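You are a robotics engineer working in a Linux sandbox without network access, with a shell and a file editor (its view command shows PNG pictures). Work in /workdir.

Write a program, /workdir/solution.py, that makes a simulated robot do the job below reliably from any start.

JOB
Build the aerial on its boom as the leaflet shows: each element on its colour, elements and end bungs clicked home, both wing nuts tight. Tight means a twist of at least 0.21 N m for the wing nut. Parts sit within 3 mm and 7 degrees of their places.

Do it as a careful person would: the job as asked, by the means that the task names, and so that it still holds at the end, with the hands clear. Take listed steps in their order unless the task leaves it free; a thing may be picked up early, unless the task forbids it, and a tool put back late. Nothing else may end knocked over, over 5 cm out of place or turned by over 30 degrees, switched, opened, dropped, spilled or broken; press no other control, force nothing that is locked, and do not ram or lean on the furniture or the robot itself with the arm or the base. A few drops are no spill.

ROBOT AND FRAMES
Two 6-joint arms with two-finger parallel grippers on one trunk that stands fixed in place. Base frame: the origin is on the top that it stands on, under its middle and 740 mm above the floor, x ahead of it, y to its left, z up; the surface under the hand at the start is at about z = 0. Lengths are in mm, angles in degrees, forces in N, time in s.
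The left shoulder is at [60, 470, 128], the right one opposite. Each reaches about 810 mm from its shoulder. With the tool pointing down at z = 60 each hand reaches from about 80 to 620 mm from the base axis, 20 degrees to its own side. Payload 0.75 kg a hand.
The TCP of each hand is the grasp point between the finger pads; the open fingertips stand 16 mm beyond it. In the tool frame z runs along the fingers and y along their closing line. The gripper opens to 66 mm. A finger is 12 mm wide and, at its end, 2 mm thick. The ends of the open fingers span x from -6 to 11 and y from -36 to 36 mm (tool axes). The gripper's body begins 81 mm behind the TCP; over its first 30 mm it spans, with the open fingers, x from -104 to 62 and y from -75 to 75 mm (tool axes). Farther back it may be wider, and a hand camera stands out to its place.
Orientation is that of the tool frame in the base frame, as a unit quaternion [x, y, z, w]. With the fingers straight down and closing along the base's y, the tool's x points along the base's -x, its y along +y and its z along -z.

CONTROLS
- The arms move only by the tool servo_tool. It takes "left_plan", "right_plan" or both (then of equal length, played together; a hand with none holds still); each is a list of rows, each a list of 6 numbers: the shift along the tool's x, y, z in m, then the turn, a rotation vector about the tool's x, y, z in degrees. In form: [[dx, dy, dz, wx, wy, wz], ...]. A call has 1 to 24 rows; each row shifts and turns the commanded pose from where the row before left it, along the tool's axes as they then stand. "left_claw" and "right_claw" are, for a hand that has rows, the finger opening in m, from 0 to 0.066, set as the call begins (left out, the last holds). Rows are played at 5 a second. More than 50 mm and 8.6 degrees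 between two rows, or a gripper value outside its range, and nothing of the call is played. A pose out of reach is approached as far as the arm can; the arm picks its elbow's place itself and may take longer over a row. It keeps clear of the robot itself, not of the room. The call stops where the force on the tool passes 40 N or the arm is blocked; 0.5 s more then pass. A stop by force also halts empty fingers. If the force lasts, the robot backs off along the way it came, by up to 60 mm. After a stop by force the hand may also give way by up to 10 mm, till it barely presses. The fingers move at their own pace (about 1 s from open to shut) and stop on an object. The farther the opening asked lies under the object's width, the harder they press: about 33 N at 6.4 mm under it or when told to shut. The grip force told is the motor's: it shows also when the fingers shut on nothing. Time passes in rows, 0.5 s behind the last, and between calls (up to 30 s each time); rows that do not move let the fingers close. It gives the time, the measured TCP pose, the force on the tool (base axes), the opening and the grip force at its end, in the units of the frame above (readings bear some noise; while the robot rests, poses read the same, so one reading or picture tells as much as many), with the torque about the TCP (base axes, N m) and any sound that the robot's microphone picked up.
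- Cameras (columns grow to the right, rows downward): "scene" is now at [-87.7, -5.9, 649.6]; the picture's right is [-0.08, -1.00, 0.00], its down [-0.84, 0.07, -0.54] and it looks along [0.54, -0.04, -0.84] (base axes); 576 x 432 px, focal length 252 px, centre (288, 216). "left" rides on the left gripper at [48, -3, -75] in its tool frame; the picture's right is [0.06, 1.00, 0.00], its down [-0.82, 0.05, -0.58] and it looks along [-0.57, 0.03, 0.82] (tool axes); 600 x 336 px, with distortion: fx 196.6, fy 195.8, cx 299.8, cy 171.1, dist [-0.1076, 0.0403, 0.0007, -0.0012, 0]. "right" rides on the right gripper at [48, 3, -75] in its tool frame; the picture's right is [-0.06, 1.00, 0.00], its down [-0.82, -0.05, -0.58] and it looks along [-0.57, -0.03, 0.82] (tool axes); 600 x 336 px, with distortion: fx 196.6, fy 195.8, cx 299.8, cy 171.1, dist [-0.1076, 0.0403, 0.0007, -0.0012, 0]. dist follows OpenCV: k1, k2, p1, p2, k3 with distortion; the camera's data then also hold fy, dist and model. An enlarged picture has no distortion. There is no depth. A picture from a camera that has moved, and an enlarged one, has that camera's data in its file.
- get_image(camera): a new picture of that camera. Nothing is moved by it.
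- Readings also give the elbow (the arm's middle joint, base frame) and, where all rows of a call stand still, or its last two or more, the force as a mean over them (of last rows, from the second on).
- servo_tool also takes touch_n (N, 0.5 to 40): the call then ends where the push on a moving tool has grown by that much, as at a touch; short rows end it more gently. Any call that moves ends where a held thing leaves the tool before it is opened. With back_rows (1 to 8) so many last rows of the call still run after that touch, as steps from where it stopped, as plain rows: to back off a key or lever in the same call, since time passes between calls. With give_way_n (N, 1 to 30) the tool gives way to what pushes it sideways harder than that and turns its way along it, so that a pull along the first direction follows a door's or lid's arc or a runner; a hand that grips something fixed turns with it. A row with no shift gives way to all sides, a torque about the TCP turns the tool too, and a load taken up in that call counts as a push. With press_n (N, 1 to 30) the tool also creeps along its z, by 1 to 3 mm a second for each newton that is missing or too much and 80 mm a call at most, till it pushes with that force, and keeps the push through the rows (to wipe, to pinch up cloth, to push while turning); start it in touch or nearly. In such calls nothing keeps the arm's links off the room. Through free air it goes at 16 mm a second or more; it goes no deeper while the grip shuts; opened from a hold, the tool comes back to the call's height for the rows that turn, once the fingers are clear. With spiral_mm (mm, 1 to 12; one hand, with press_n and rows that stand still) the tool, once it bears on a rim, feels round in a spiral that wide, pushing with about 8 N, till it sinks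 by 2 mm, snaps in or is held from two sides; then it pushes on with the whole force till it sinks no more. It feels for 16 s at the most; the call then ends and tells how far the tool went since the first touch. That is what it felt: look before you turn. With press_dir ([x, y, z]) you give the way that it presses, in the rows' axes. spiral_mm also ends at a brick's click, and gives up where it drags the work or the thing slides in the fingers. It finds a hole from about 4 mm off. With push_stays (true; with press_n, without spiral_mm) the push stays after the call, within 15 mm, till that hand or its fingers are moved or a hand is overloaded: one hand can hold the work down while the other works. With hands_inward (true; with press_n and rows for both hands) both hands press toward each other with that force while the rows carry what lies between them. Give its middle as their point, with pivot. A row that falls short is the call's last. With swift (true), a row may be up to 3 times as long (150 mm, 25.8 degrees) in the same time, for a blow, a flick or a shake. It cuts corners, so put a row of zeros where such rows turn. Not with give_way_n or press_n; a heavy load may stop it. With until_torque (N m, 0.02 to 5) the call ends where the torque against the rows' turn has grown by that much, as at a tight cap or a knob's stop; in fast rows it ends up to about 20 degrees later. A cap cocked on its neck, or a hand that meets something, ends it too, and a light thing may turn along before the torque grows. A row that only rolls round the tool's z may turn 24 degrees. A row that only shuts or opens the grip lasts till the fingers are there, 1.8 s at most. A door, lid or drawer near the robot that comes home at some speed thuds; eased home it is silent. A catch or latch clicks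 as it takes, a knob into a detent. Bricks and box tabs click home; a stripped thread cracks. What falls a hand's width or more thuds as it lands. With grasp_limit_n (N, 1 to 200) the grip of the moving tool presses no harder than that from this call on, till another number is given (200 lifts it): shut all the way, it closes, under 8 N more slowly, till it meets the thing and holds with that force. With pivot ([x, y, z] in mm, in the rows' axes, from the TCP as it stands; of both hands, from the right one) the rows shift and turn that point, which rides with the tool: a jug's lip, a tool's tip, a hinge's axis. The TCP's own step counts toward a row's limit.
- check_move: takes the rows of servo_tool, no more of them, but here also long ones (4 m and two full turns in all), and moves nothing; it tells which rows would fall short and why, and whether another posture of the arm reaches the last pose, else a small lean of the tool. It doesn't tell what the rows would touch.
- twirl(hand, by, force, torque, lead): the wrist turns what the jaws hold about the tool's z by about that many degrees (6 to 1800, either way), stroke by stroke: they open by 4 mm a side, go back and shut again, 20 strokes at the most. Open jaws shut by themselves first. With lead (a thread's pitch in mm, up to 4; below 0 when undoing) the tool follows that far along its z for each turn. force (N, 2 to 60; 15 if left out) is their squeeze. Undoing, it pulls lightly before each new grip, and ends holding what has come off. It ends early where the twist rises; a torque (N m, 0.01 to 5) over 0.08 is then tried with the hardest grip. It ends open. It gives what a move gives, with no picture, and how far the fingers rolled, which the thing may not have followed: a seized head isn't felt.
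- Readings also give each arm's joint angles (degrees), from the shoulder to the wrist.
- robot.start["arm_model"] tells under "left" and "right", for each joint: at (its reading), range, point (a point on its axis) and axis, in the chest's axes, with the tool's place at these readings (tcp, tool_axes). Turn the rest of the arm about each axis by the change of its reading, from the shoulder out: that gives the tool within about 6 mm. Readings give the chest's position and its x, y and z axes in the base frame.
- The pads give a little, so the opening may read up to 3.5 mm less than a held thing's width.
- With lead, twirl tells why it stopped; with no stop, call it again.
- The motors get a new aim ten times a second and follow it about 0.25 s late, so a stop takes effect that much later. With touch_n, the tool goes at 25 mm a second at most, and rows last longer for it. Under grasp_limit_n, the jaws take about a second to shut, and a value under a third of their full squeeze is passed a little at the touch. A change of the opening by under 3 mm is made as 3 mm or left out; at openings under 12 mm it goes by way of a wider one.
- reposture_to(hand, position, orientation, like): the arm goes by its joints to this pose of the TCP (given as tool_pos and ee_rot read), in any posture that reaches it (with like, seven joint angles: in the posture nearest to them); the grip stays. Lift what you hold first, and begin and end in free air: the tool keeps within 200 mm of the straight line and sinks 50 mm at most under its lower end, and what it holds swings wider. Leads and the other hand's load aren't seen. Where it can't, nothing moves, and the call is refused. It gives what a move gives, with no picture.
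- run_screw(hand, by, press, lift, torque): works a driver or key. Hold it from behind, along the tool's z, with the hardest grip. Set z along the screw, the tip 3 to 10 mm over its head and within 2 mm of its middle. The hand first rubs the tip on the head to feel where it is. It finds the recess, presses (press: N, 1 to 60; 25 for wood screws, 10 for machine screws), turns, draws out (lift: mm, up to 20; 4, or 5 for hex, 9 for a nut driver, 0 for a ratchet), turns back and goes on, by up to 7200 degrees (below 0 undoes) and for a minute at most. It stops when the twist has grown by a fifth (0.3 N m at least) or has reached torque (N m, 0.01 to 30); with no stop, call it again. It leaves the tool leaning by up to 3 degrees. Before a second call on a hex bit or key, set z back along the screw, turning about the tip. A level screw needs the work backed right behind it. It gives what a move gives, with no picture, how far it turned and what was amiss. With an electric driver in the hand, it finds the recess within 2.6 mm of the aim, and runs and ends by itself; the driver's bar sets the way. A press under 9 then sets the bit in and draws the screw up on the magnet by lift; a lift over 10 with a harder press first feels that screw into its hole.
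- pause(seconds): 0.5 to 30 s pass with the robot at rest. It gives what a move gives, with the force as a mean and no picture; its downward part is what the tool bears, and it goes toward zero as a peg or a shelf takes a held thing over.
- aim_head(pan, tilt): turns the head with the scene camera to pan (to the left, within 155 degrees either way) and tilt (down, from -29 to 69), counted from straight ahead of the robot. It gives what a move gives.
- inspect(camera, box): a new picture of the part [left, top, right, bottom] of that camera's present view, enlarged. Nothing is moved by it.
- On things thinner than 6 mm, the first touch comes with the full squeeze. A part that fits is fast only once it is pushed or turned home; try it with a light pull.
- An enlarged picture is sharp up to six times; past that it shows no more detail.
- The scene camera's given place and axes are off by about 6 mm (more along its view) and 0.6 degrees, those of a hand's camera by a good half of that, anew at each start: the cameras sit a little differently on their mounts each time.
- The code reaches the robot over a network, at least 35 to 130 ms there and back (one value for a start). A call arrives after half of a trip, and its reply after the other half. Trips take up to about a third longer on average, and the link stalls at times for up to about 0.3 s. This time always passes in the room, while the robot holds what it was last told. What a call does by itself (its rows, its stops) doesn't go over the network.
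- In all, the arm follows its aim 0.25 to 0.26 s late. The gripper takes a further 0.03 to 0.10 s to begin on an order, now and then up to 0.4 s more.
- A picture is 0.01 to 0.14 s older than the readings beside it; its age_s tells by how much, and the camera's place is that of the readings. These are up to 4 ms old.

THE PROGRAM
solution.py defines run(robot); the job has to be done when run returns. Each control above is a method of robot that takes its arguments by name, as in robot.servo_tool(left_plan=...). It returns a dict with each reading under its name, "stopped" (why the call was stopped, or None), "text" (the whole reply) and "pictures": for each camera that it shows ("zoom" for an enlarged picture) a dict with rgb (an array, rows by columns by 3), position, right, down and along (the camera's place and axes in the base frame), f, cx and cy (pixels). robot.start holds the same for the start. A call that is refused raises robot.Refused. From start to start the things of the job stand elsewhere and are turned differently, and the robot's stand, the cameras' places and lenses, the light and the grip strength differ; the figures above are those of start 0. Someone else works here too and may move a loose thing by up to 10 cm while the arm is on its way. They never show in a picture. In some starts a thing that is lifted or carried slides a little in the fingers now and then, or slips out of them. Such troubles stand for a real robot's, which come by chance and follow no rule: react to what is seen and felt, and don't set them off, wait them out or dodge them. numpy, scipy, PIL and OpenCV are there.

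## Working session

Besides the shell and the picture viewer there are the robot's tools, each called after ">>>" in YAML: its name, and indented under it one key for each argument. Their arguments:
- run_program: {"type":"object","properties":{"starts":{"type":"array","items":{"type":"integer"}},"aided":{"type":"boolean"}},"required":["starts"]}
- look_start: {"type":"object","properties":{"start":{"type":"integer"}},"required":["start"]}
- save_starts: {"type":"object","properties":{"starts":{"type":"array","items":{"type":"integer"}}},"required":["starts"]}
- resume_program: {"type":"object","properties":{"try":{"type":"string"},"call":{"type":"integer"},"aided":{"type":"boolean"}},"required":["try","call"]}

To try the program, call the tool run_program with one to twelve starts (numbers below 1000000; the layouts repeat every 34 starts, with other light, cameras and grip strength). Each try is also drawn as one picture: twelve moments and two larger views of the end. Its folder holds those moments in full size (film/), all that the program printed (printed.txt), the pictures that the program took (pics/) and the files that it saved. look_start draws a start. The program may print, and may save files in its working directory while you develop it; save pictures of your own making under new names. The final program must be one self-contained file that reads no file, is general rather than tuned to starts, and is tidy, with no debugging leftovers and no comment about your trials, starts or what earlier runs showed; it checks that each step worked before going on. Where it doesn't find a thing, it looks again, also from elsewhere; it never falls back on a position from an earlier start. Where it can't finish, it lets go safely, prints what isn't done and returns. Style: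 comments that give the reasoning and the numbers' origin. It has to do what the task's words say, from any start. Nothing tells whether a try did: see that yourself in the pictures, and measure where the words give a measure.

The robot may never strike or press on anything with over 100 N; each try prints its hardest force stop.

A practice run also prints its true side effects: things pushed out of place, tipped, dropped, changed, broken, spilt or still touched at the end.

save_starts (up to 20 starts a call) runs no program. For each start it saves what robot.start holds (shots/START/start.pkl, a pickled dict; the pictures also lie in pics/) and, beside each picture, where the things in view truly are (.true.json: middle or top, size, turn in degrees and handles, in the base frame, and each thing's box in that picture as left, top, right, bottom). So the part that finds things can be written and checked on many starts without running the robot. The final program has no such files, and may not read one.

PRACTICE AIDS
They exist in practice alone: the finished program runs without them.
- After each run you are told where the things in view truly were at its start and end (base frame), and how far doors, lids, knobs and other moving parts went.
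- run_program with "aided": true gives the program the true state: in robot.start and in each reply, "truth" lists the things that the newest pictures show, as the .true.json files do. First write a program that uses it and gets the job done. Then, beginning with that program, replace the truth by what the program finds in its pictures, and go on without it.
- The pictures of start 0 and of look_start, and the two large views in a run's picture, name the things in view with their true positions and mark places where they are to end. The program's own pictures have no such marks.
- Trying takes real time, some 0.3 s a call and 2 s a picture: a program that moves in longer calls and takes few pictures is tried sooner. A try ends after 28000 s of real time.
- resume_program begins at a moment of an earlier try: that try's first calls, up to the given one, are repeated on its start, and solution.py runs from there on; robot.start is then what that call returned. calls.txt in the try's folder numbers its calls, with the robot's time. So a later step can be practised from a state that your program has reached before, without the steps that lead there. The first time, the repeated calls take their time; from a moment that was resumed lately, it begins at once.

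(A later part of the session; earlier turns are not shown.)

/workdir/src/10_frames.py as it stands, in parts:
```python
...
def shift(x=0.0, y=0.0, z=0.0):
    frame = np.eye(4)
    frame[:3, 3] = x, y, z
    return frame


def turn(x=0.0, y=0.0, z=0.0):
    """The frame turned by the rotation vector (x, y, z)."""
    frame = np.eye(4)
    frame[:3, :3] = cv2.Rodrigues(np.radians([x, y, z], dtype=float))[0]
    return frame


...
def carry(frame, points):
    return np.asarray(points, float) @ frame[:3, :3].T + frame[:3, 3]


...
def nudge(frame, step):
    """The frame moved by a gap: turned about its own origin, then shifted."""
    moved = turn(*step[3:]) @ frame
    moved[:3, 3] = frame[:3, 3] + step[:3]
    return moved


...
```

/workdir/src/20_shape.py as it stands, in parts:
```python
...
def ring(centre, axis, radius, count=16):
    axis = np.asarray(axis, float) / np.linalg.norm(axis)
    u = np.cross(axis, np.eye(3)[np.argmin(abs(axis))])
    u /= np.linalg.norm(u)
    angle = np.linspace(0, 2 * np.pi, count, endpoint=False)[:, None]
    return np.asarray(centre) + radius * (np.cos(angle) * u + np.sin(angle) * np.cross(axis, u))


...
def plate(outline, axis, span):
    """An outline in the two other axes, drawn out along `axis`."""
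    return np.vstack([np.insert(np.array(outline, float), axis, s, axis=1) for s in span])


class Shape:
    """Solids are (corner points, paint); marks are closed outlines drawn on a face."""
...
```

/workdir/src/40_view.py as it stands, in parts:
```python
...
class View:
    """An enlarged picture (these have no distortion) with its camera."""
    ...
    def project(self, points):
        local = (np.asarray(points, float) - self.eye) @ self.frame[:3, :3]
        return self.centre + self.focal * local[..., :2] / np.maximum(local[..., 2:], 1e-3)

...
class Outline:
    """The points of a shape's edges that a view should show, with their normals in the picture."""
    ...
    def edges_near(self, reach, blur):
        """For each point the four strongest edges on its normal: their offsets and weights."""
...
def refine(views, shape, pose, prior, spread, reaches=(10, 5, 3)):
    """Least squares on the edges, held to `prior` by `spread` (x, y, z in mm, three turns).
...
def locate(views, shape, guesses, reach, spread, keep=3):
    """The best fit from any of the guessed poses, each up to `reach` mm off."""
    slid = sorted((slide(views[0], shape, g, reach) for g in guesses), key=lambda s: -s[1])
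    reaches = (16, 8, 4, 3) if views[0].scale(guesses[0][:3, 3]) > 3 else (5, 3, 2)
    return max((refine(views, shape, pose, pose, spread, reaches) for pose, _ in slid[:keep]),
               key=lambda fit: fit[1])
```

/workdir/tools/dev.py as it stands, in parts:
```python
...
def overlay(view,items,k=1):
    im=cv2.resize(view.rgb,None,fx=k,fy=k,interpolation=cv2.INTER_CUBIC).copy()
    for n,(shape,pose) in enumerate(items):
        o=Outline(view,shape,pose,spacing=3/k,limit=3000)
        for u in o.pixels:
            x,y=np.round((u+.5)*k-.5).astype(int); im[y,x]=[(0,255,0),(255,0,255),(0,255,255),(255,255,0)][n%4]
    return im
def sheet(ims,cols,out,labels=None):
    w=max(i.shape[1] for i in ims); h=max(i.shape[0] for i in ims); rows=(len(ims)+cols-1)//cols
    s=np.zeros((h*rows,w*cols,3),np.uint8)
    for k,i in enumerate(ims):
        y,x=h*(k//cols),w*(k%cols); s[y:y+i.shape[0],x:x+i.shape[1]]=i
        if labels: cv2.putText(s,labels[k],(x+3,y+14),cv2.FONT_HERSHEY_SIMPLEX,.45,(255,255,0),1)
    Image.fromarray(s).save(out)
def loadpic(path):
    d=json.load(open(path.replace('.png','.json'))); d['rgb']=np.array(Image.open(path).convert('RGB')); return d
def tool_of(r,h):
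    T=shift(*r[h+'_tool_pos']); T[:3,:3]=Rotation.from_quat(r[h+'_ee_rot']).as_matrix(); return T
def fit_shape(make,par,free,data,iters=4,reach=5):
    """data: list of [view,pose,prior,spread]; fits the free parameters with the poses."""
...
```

```bash
cd /workdir; cat > exp/m2.py <<'EOF'
exec(open('/workdir/tools/dev.py').read())
L=pickle.load(open('/workdir/runs/008_start16/log.pkl','rb'))
L1=pickle.load(open('/workdir/runs/006_start1/log.pkl','rb'))
def dipole(p):
    s=[(box(p['X'],p['Y'],(p['z0'],p['z1']),.5),'k')]
    for g in(1,-1):
        s.append((box(p['lx'],(g*p['li'],g*p['lo']),(0,p['z0'])),'k'))
        s.append((box(p['rl'],(g*p['ri'],g*p['ro']),(p['z1'],p['z2'])),'k'))
        s.append((box((g*p['ri'],g*p['ro']),p['rl'],(p['z1'],p['z2'])),'k'))
        s.append((rod((g*p['a'],-p['L'],p['rz']),(g*p['a'],p['L'],p['rz']),p['r']),'m'))
        t=np.radians(np.linspace(0,180,7)); pts=np.c_[p['a']*np.cos(t),g*(p['L']+p['a']*np.sin(t)),0*t+p['rz']]
        for a,b in zip(pts,pts[1:]): s.append((rod(a,b,p['r'],12),'m'))
    return Shape(s,[(ring((0,0,p['z1']),(0,0,1),p['hole']),(0,0,1))])
def refl(p):
    s=[(box((p['x0'],p['x1']),p['W'],(p['z0'],p['z1'])),'k'),(box((p['u0'],p['u1']),p['UW'],(p['z1'],p['H']),1.),'k')]
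    for g in(1,-1): s.append((box((p['x0'],p['x1']),(g*p['I'],g*p['W']/2),(0,p['z0'])),'k'))
    for k in range(3):
        z=p['rz']+k*p['dz']; x=(p['u0']+p['u1'])/2
        s.append((rod((x,-124,z),(x,124,z),p['r']),'m'))
        for g in(1,-1): s.append((rod((x,g*p['c'],z),(x,g*125,z),p['cr']),'k'))
    return Shape(s,[(ring((0,0,p['z1']),(0,0,1),p['hole']),(0,0,1))])
def block(p): return Shape([(box(26,26,(0,p['H'])),'b')],[(ring((0,0,p['H']),(0,0,1),p['hole']),(0,0,1))])
def boom(p):
    s=[(box(480,15,(30,45),.4),'m')]
    s.append((rod((p['s1'],0,45),(p['s1'],0,p['h1']),p['sr']),'m')); s.append((rod((p['s2'],0,45),(p['s2'],0,p['h2']),p['sr']),'m'))
    m=[]
    for k in range(5):
        x=p['b0']+k*p['db']; s.append((box((x-p['bw'],x+p['bw']),15.2,(29.9,45.1)),'c')); s.append((np.vstack([ring((x,0,45),(0,0,1),p['pr']),ring((x,0,47),(0,0,1),p['pr']),ring((x,0,p['ph']),(0,0,1),p['pr2'])]),'m'))
    for g in(1,-1):
        xs=(g*p['c0'],g*p['c1'])
        s.append((box(xs,p['cw'],(0,p['ch']),1.),'w'))
        for k in(1,-1): s.append((box(xs,(k*p['ki'],k*p['ko']),(p['ch'],p['kh'])),'w'))
        m.append((plate([(-p['o'],37.5-p['o']),(p['o'],37.5-p['o']),(p['o'],37.5+p['o']),(-p['o'],37.5+p['o'])],0,(g*240,)),(g,0,0)))
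    s.append((box((-p['c1']-1,p['c1']+1),p['rw'],(0,p['rh']),1.),'w'))
    return Shape(s,m)
def run(items,make,par,free,reach=20):
    shape=make(par); data=[]
    for z,guesses in items:
        v=View(z); pose,s=locate([v],shape,guesses,reach,[10,10,10,5,5,5])
        data.append([v,pose,pose,np.array([10,10,10,3,3,3.])])
    if free: shape=fit_shape(make,par,free,data,10,10)
    for d,(z,g) in zip(data,items): print('   ',min((gap(x,d[1]) for x in g),key=lambda a:abs(a).sum()))
    return [overlay(d[0],[(shape,d[1])]) for d in data]
sel=lambda L,names,g:[(z,g) for n,h,c,z,r in L if n in names]
PD=dict(X=44,Y=48,z0=6,z1=14,z2=18,lx=40,li=8,lo=11,rl=26,ri=14,ro=16.5,a=15,L=96.5,rz=10,r=3,hole=3.4)
PR=dict(x0=-18,x1=50,W=22,z0=6,z1=11,I=8,u0=40,u1=50,UW=22,H=84,rz=26,dz=26,r=3,c=117,cr=3.3,hole=3.4)
PB=dict(s1=-45,h1=83,s2=-185,h2=61,sr=2.5,b0=20,db=44,bw=11,pr=2,pr2=1.3,ph=49,c0=206,c1=224,cw=64,ch=30,ki=9,ko=17,kh=42,o=5.5,rw=24,rh=8)
if __name__=='__main__':
  w=sys.argv[1]
  if w=='d':
    ims=run(sel(L,['dipole'],[shift(166,268,0)@turn(z=-4)])+sel(L1,['dipole'],[shift(275,403,0)@turn(z=96)])[::2],dipole,PD,[k for k in PD if k!='X'])
    ims+=run(sel(L,['block'],[shift(469,215,0)@turn(z=87)]),block,dict(H=17,hole=3.4),['H','hole'])
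  if w=='r':
    ims=run(sel(L,['refl'],[shift(493,352,0)@turn(z=-72)@shift(-16)])+sel(L1,['refl'],[shift(376,294,0)@turn(z=90)@shift(-16)])[:5],refl,PR,[k for k in PR if k!='H'])
  if w=='b':
    ims=run(sel(L,['boom'],[shift(378,-10,0)@turn(z=-90)]),boom,PB,list(PB))[:15]
  sheet(ims,3,'/workdir/pics/%s.png'%w)
EOF
for w in d r b; do python3 exp/m2.py $w; done
```

```text
{'Y': (44.84, 0.19), 'z0': (1.49, 0.49), 'z1': (13.24, 0.48), 'z2': (17.4, 0.48), 'lx': (42.99, 0.95), 'li': (9.16, 0.9), 'lo': (9.06, 0.94), 'rl': (24.18, 0.2), 'ri': (14.29, 0.05), 'ro': (15.57, 0.06), 'a': (14.32, 0.04), 'L': (100.25, 0.58), 'rz': (8.72, 0.48), 'r': (2.78, 0.02), 'hole': (3.31, 0.1)} [0.61 0.65 0.7  0.31 0.26 0.51 0.5  0.51 0.53]
    [ 6.03  0.64 -7.15  1.46  1.08  4.13]
    [ 5.68  2.71 -6.6   1.65  1.81  4.13]
    [  8.05   1.81  -7.47  -0.04 -11.02   3.7 ]
    [ 1.89 -0.95  0.76  1.26  0.38  3.04]
    [-0.35  0.17  4.19 -2.62  1.67 -2.18]
    [-1.63  3.42 -0.47  0.25  2.91  2.59]
    [-1.56  3.22 -0.41  0.25  2.97  2.57]
    [ 1.18 -2.78 -3.43  2.35  0.12  0.98]
    [ 2.7   0.18 -7.1   2.31 -1.77  1.09]
{'H': (16.63, 0.16), 'hole': (3.29, 0.08)} [0.91 0.89 0.87]
    [ 2.25  2.    0.03  0.44 -1.42  4.53]
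    [ 2.15 -0.62  1.18 -1.83 -0.44  3.75]
    [ 2.92 -1.02  2.34 -1.44 -2.76  3.84]
{'x0': (-18.53, 0.22), 'x1': (51.18, 0.31), 'W': (22.48, 0.11), 'z0': (10.95, 0.12), 'z1': (10.99, 0.13), 'I': (11.3, 0.06), 'u0': (36.81, 0.22), 'u1': (46.6, 0.26), 'UW': (21.86, 0.17), 'rz': (22.54, 0.19), 'dz': (28.04, 0.11), 'r': (1.6, 0.02), 'c': (120.68, 0.62), 'cr': (2.02, 0.22), 'hole': (3.14, 0.14)} [0.6  0.64 0.54 0.59 0.64 0.34 0.45 0.47 0.53 0.69 0.67 0.71]
    [-0.03  0.71 -0.49 -1.81 -1.49  3.28]
    [ 4.01  0.    1.91 -2.42 -7.88  4.79]
    [ 2.07 -1.02  3.89 -2.   -0.81  3.17]
    [ 0.57  0.79  1.82 -1.82  0.69  2.63]
    [-2.48  1.04 -0.46  1.14  2.64  3.33]
    [ 3.32  3.45  1.77 -0.93 -2.18  2.58]
    [ 0.63  5.5  -1.53  0.78 -3.29  2.11]
    [-3.28 -2.87 10.08  0.77 -1.77  0.89]
    [-3.08 -0.22  1.65 -0.68  2.88  1.25]
    [ 1.71 -3.47 -6.65 -1.74  0.7   0.9 ]
    [-0.68 -0.84 -8.56 -2.5   0.22  0.71]
    [ 3.28 -4.95 -8.63 -1.85  0.04  0.25]
{'s1': (-61.81, 0.65), 'h1': (83.95, 0.72), 's2': (-182.77, 0.31), 'h2': (59.77, 0.46), 'sr': (1.22, 0.11), 'b0': (9.21, 0.5), 'db': (47.85, 0.14), 'bw': (11.95, 0.07), 'pr': (1.31, 0.18), 'pr2': (0.74, 0.29), 'ph': (50.18, 0.47), 'c0': (207.94, 0.17), 'c1': (224.13, 0.14), 'cw': (59.47, 0.27), 'ch': (30.06, 0.22), 'ki': (8.89, 0.1), 'ko': (18.06, 0.13), 'kh': (41.34, 0.16), 'o': (5.5, 0.16), 'rw': (22.79, 0.2), 'rh': (9.94, 0.26)} [0.28 0.25 0.69 0.56 0.43 0.61 0.67 0.19 0.12 0.59 0.64 0.59 0.43 0.12 0.17 0.72 0.56 0.16]
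    [14.26 -7.75  5.04  3.48 -2.33  3.15]
    [11.01 -9.6  13.72  1.33 -7.71  3.19]
    [17.5   3.04 -3.69  0.93  0.06  4.2 ]
    [12.6  -1.44 10.11 -2.01  1.48  3.24]
    [11.72  0.69  5.05 -0.88  1.24  3.35]
    [  8.07   3.16 -10.45   2.71   2.07   2.95]
    [  7.77 -12.11  -2.29   1.52  -2.13   4.7 ]
    [ 3.14 10.54  8.23  3.18 -3.65  2.94]
    [ 4.7   8.    0.79  2.15 -1.57  0.69]
    [-9.01 -4.79 -2.94  2.78  3.34 -0.69]
    [ -4.54 -11.67  -9.11   2.6   -1.62  -1.32]
    [ 2.02  5.5   5.55  3.18  0.46 -2.03]
    [ 4.1  -5.84 -4.63  2.07  6.83 -3.03]
    [13.5   5.19 -3.36 -4.98  4.62 -3.96]
    [10.41 13.01 10.38  1.32 -6.41  3.25]
    [-4.34 15.67 -1.45  3.11  1.37 -1.41]
    [ 5.74  5.78 -8.43  2.27 -7.61 -2.03]
    [ 3.25  9.37  0.56 -2.9   5.69 -2.24]
```

View /workdir/pics/d.png

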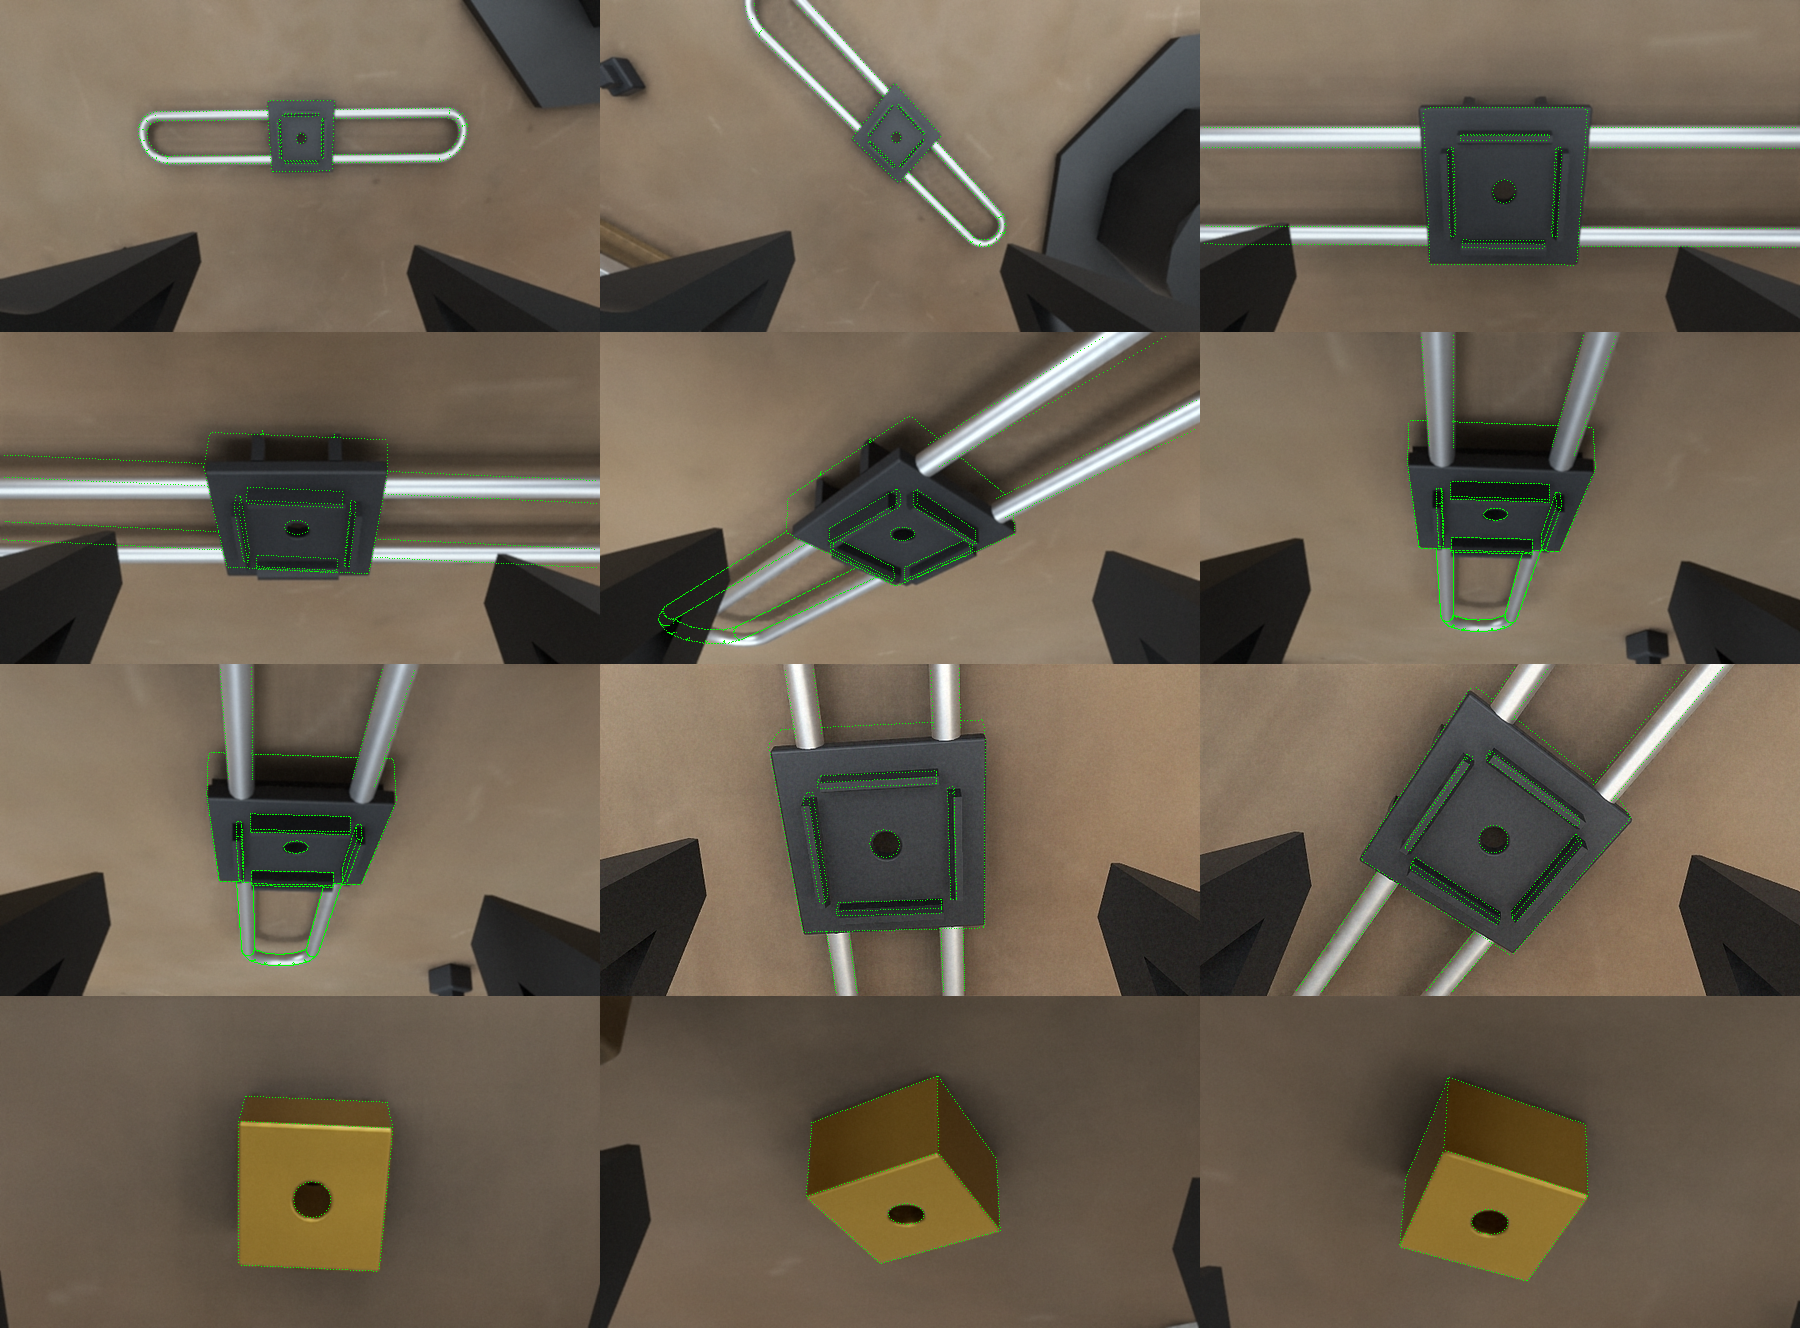

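View /workdir/pics/r.png

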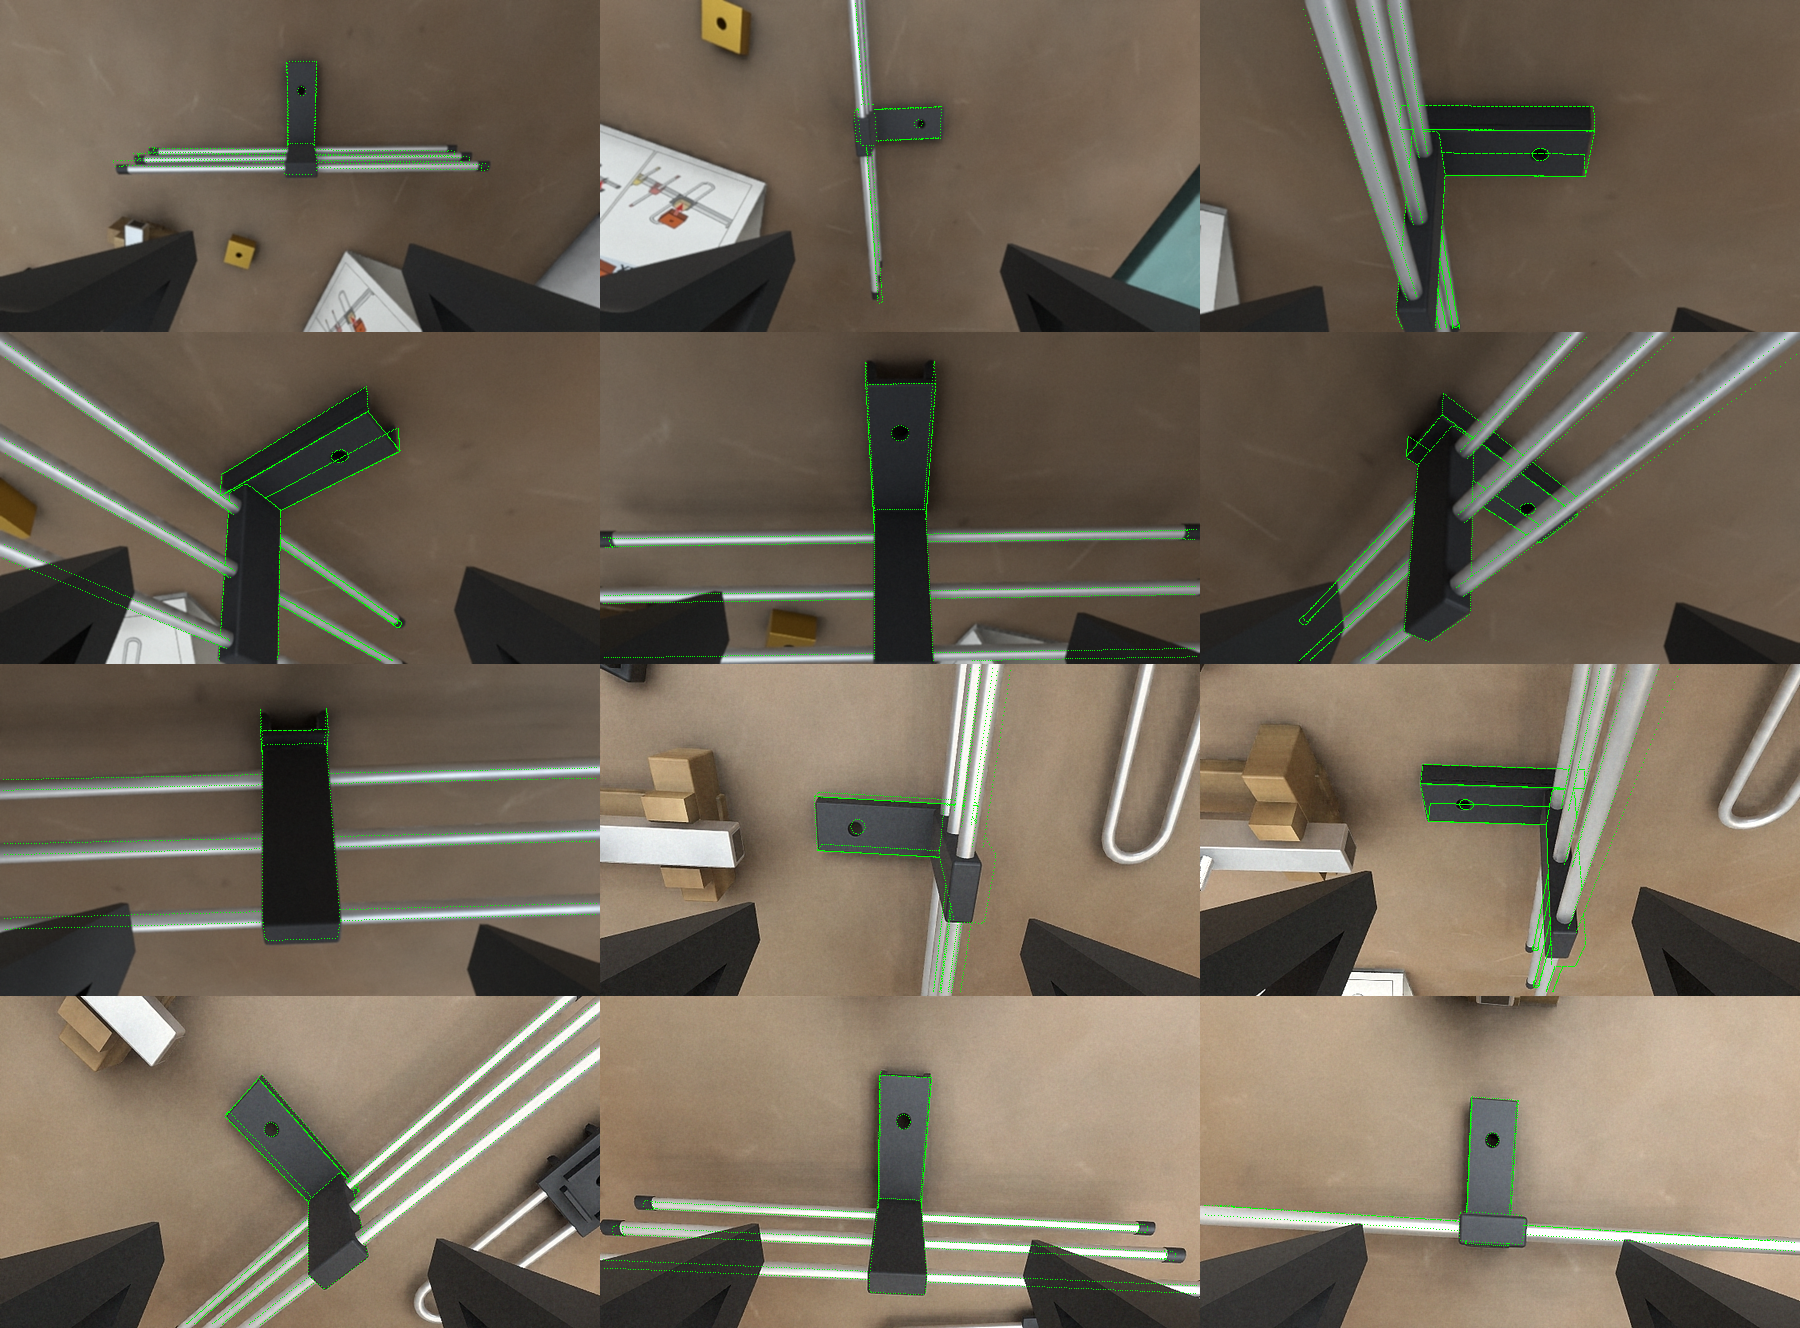

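View /workdir/pics/b.png

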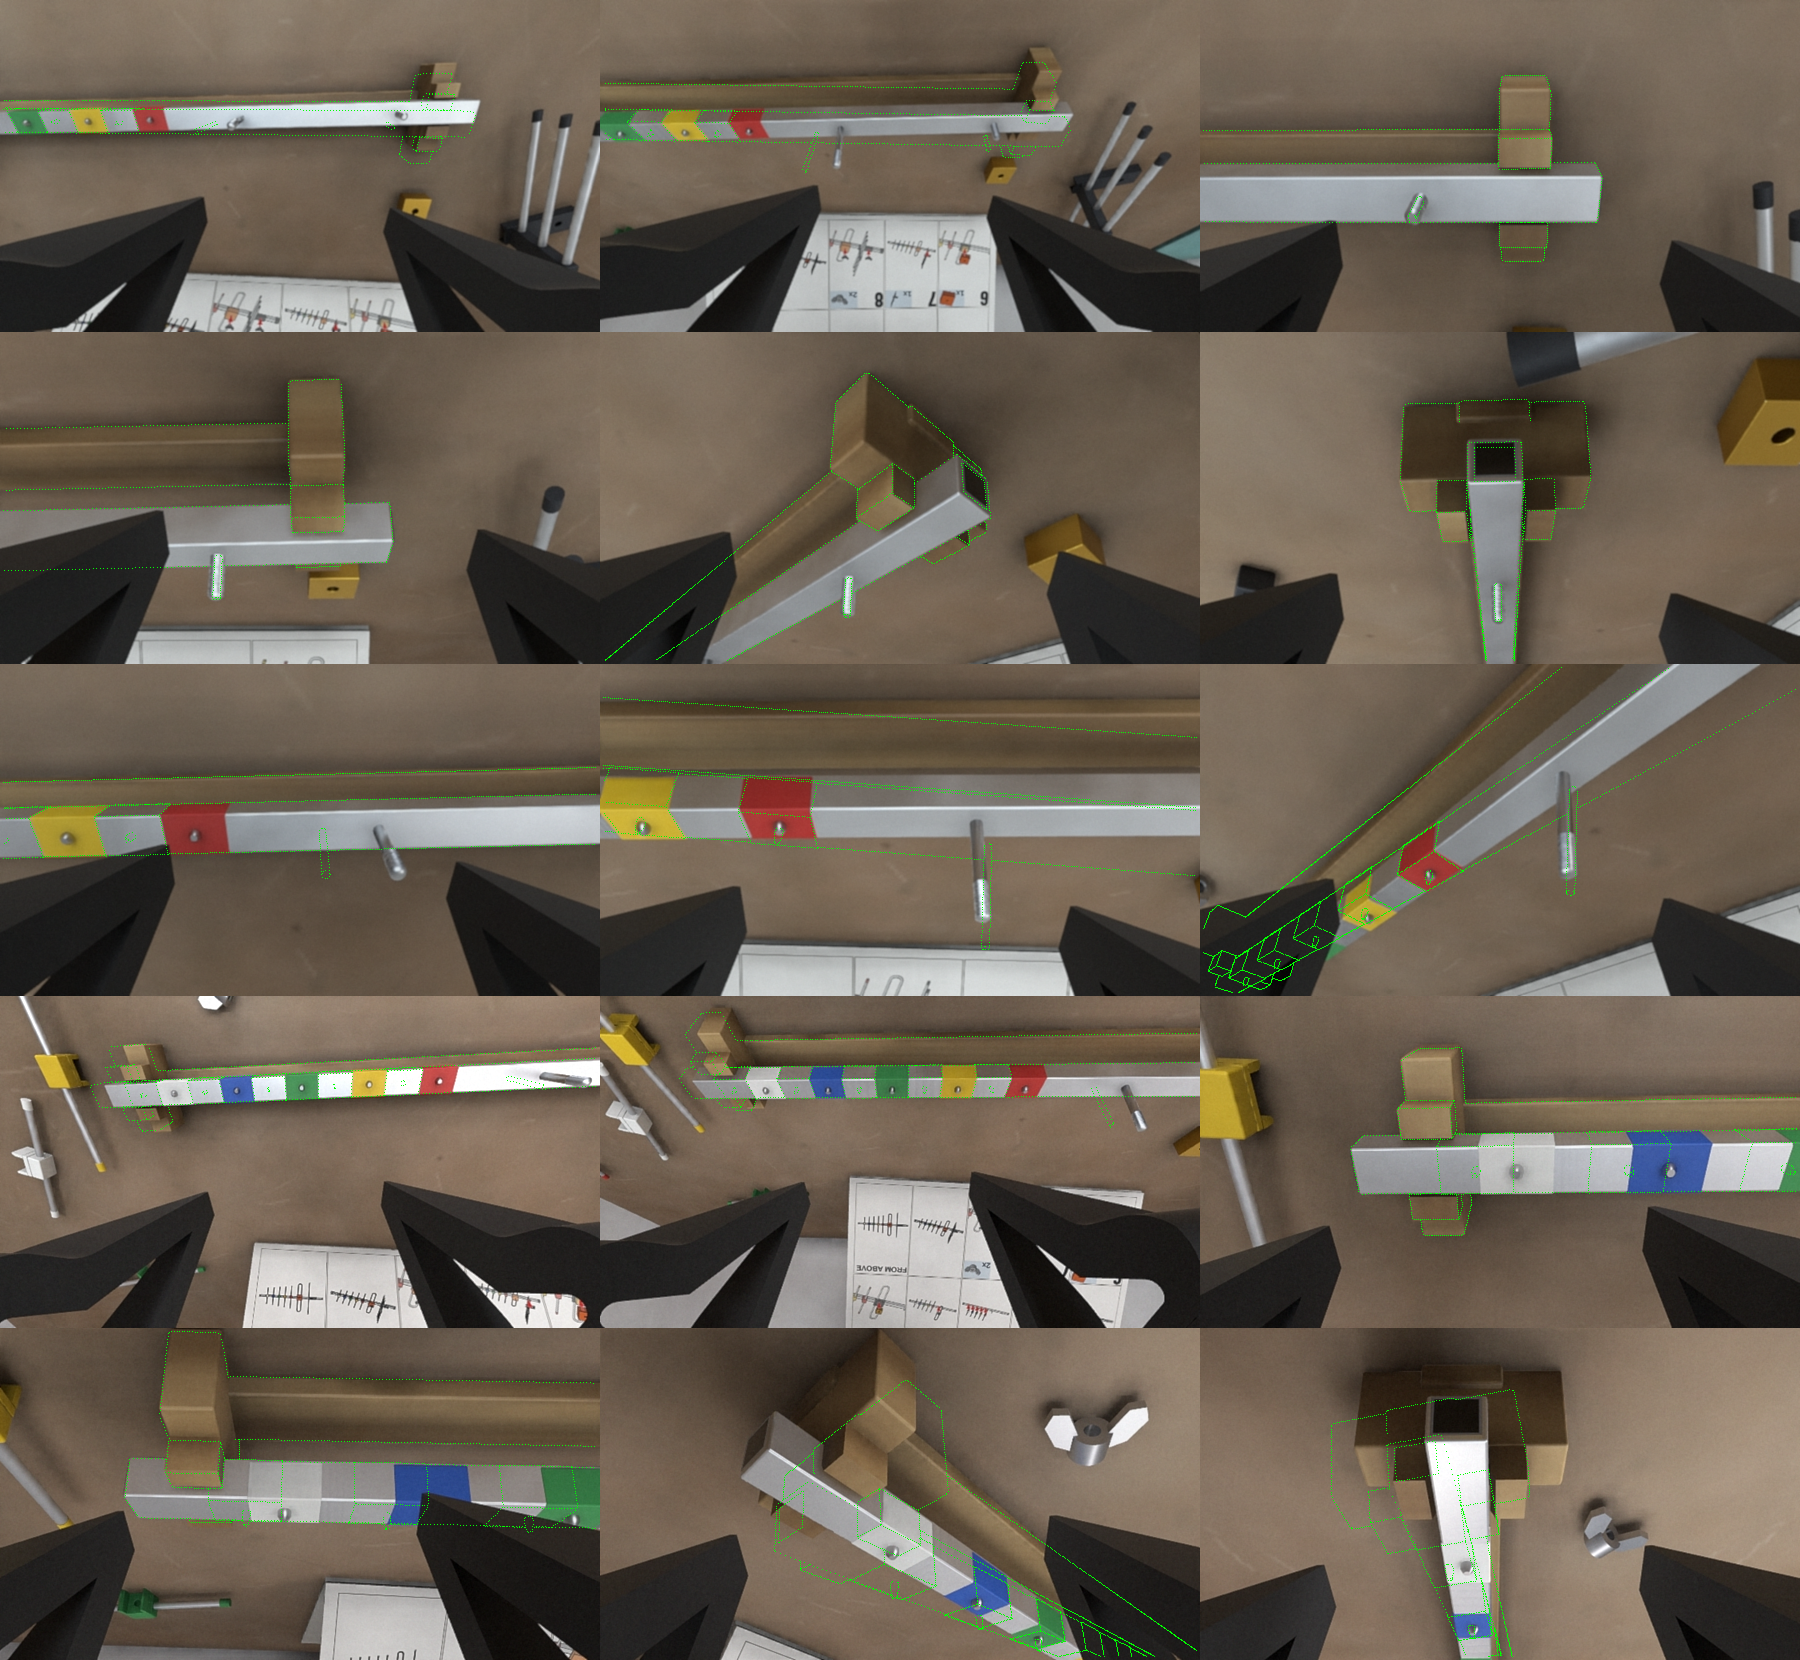

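```bash
cd /workdir
cat > exp/m3.py <<'EOF'
exec(open('/workdir/tools/dev.py').read())
L=pickle.load(open('/workdir/runs/007_start0/log.pkl','rb'))
def fingers(p,w):
    s=[]
    for g in(1,-1):
        def sec(z,xa,xb,ya,yb): return [(x,g*(w/2+y),z) for x in(xa,xb) for y in(ya,yb)]
        s.append((np.array(sec(16,2.5-p['tw'],2.5+p['tw'],p['y0'],p['t0'])+sec(-30,p['xa'],p['xb'],p['y1'],p['t1'])),'k'))
    return Shape(s)
par=dict(tw=4,y0=0.5,t0=2,xa=-15,xb=20,y1=1.5,t1=18)
data=[]
for n,h,c,z,r in L:
    v=View(z); T=tool_of(r,'right'); w=r['right_gripper_width']
    if n=='finger' and v.focal[0]<300: continue
    data.append([v,T,w,n])
from scipy.optimize import minimize
# silhouettes only: dark mask against the model's mask
def mask(v,shape,T):
    m=np.zeros(v.rgb.shape[:2],np.uint8)
    for pts in shape.solids: cv2.fillConvexPoly(m,np.round(cv2.convexHull(v.project(carry(T,pts)).astype(np.float32))*16).astype(np.int32),255,cv2.LINE_AA,4)
    return m/255
ims=[]
for d in data:
    if d[3]=='other':
        v=d[0]; sh=fingers(par,d[2]); pose,s=locate([v],sh,[d[1]],25,[10,10,10,3,3,3]); d[1]=pose
oth=[[d[0],d[1],d[1],np.array([5,5,5,3,3,3.])] for d in data if d[3]=='other']
print([d[2] for d in data])
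sh=fit_shape(lambda p:fingers(p,30),par,list(par),oth,10,12)
ims=[overlay(d[0],[(sh,d[1])]) for d in oth]
for d in [data[1],data[2],data[9],data[3],data[6],data[12]]:
    sh=fingers(par,d[2]); pose,s=locate([d[0]],sh,[d[1]],6,[3,3,3,.4,.4,.4]); print(d[2],s,gap(np.eye(4),inv(d[1])@pose)); ims.append(overlay(d[0],[(sh,pose)]))
sheet(ims,3,'/workdir/pics/a.png')
EOF
python3 exp/m3.py
```

```text
[66.0, 66.0, 66.0, 49.9, 49.9, 49.9, 35.0, 35.0, 35.0, 19.9, 19.9, 19.9, 7.9, 7.9, 7.9, 30.0, 30.0, 30.0]
{'tw': (5.74, 0.24), 'y0': (-0.52, 0.25), 't0': (-0.06, 0.39), 'xa': (-18.88, 0.6), 'xb': (16.07, 0.58), 'y1': (1.97, 0.27), 't1': (19.85, 0.55)} [0.86 0.47 0.54]
66.0 0.5508392804441001 [ 0.86  0.16 -1.8  -0.86 -1.23  0.58]
66.0 0.507425422648756 [ 0.88 -1.92 -1.8   0.93 -0.9  -0.42]
19.9 0.33756732871336953 [ 1.84 -0.82 -0.95  0.26 -1.27  0.03]
49.9 0.40556997233119707 [ 0.67 -0.96  0.13  0.22 -1.18 -0.02]
35.0 0.3926226800190444 [ 1.78 -0.76 -1.91  0.13 -1.3   0.06]
7.9 0.2539119019761175 [ 2.54 -0.56 -1.43  0.   -0.82 -0.15]
```

View /workdir/pics/a.png

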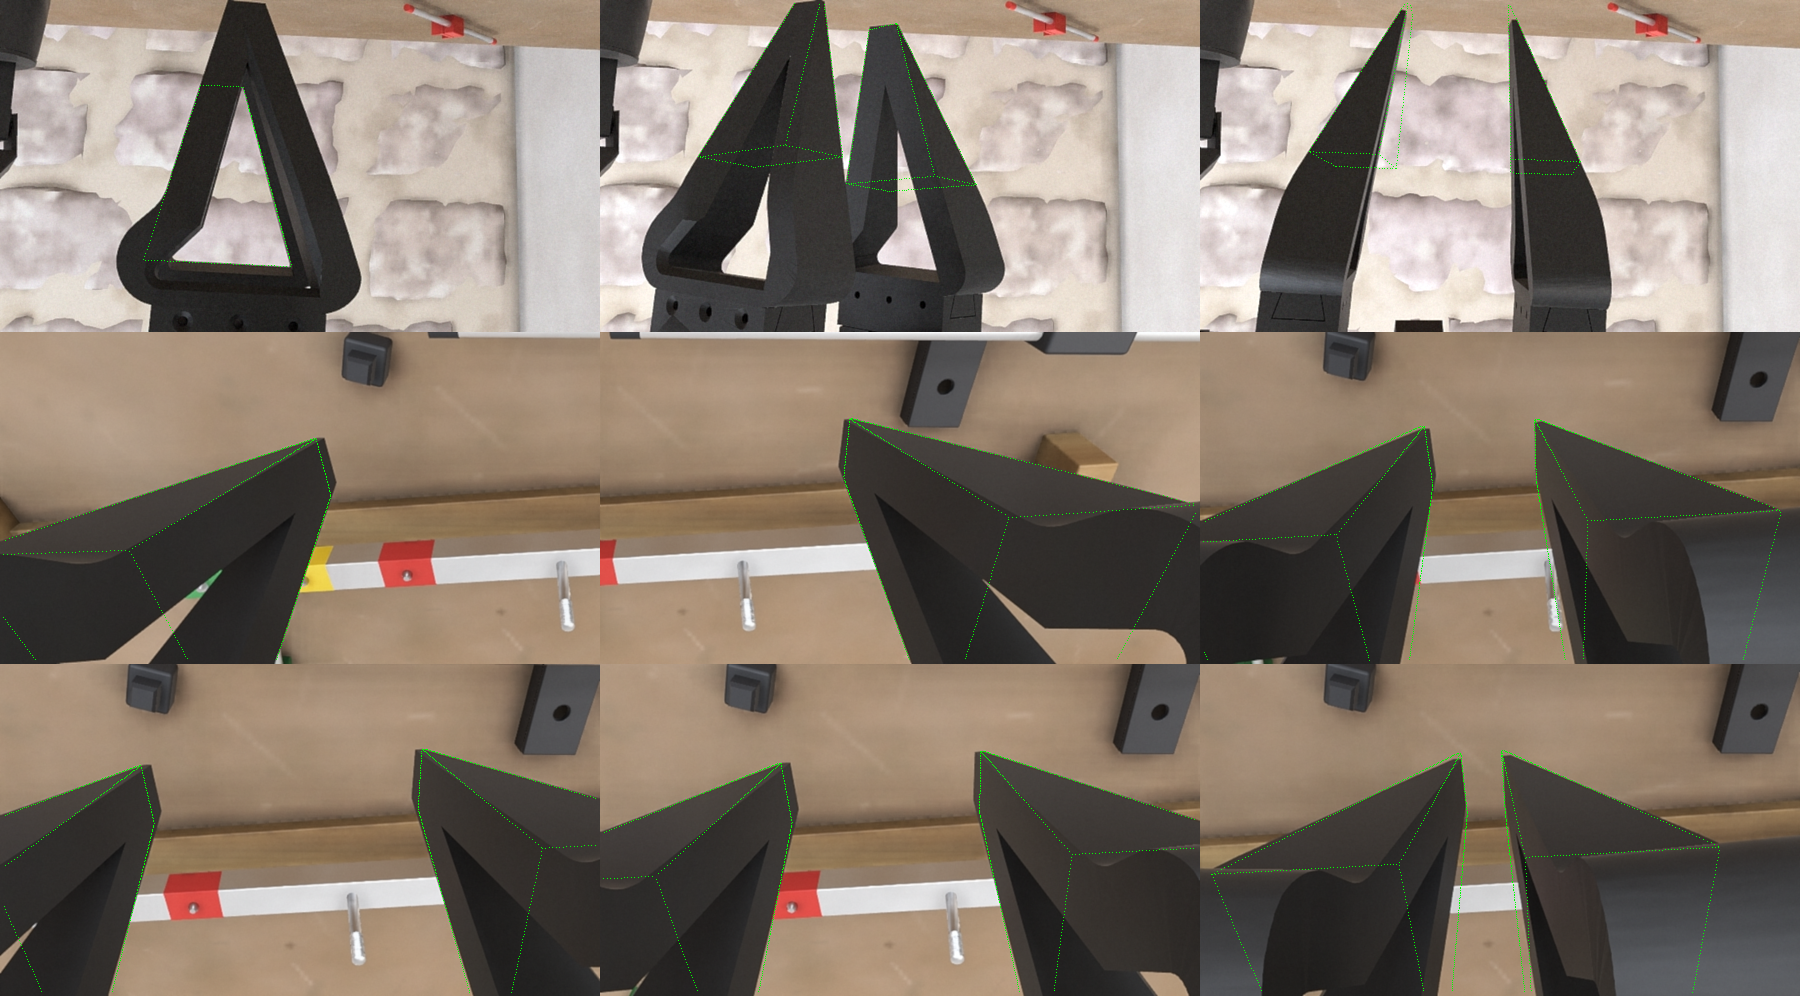

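```bash
cd /workdir; cat > exp/m3.py <<'EOF'
exec(open('/workdir/tools/dev.py').read())
L=pickle.load(open('/workdir/runs/007_start0/log.pkl','rb'))
def fingers(p,w,bulge=True):
    s=[]
    for g in(1,-1):
        def sec(z,xa,xb,ya,yb): return [(x,g*(w/2+y),z) for x in(xa,xb) for y in(ya,yb)]
        s.append((np.array(sec(p['zt'],p['ta'],p['tb'],p['y0'],p['t0'])+sec(-45,p['xa'],p['xb'],p['y1'],p['t1'])),'k'))
        if bulge: s.append((rod((p['bx'],g*(w/2+p['by0']),p['bz']),(p['bx'],g*(w/2+p['by1']),p['bz']),p['br']),'k'))
    return Shape(s)
par=dict(zt=16,ta=-3,tb=8,y0=0,t0=1,xa=-24,xb=21,y1=2.5,t1=26,bx=22,bz=-55,br=12,by0=4,by1=28)
data=[(View(z),tool_of(r,'right'),r['right_gripper_width']) for n,h,c,z,r in L if n=='finger']
for it,reach in enumerate([14,14,10,8,6,4,4,3,3,3]):
    free=list(par); N=np.eye(len(free))/3.**2; g=np.zeros(len(free)); sup=[]
    for v,T,w in data:
        sh=fingers(par,w); o=Outline(v,sh,T,spacing=3,limit=3000); off,wt=o.edges_near(reach,1.0)
        wd=reach/2.5; fits=wt*np.exp(-.5*(off/wd)**2); pk=np.arange(len(o)),fits.argmax(1); r=off[pk]; wt=fits[pk]/20; sup.append(fits[pk].mean())
        cols=[]
        for k in free:
            q=dict(par); q[k]+=1e-3; D=fingers(q,w).corners-sh.corners; a,b=D[sh.ends[o.edge]].transpose(1,0,2)
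            cols.append(((v.project(carry(T,o.points+a+o.share[:,None]*(b-a)))-o.pixels)*o.normals).sum(1)/1e-3)
        # side shift and turns of the camera
        J=np.array(cols).T; N+=(J.T*wt)@J; g+=(J.T*wt)@r
    st=np.linalg.solve(N,g)
    for k,s in zip(free,st): par[k]+=s
    # shared camera offset: y shift, turns about x and z only
    d=np.mean([gap(np.eye(4),inv(T)@refine([v],fingers(par,w),T,T,[.01,2,.01,.3,.01,.3],(reach,))[0]) for v,T,w in data[1::4]],0)
    data=[(v,T@nudge(np.eye(4),d),w) for v,T,w in data]
print({k:(round(float(par[k]),2),round(float(s),2)) for k,s in zip(free,np.sqrt(np.diag(np.linalg.inv(N))))},np.array(sup))
print(gap(np.eye(4),inv(tool_of(L[0][4],'right'))@data[0][1]))
sheet([overlay(v,[(fingers(par,w),T)]) for v,T,w in [data[i] for i in(0,2,3,12,13,17)]],3,'/workdir/pics/a.png')
EOF
python3 exp/m3.py
```

```text
{'zt': (24.88, 0.11), 'ta': (-5.01, 0.07), 'tb': (4.92, 0.05), 'y0': (0.09, 0.02), 't0': (1.98, 0.08), 'xa': (-29.36, 0.2), 'xb': (18.65, 0.06), 'y1': (6.91, 0.07), 't1': (33.78, 0.17), 'bx': (22.71, 0.1), 'bz': (-55.73, 0.08), 'br': (12.02, 0.05), 'by0': (3.46, 0.03), 'by1': (26.71, 0.44)} [0.47 0.79 0.76 0.58 0.45 0.79 0.73 0.59 0.43 0.73 0.73 0.57 0.42 0.62 0.66 0.58 0.43 0.57 0.58 0.58]
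[ 0.01 -1.33  0.01 -0.31 -0.   -0.02]
```

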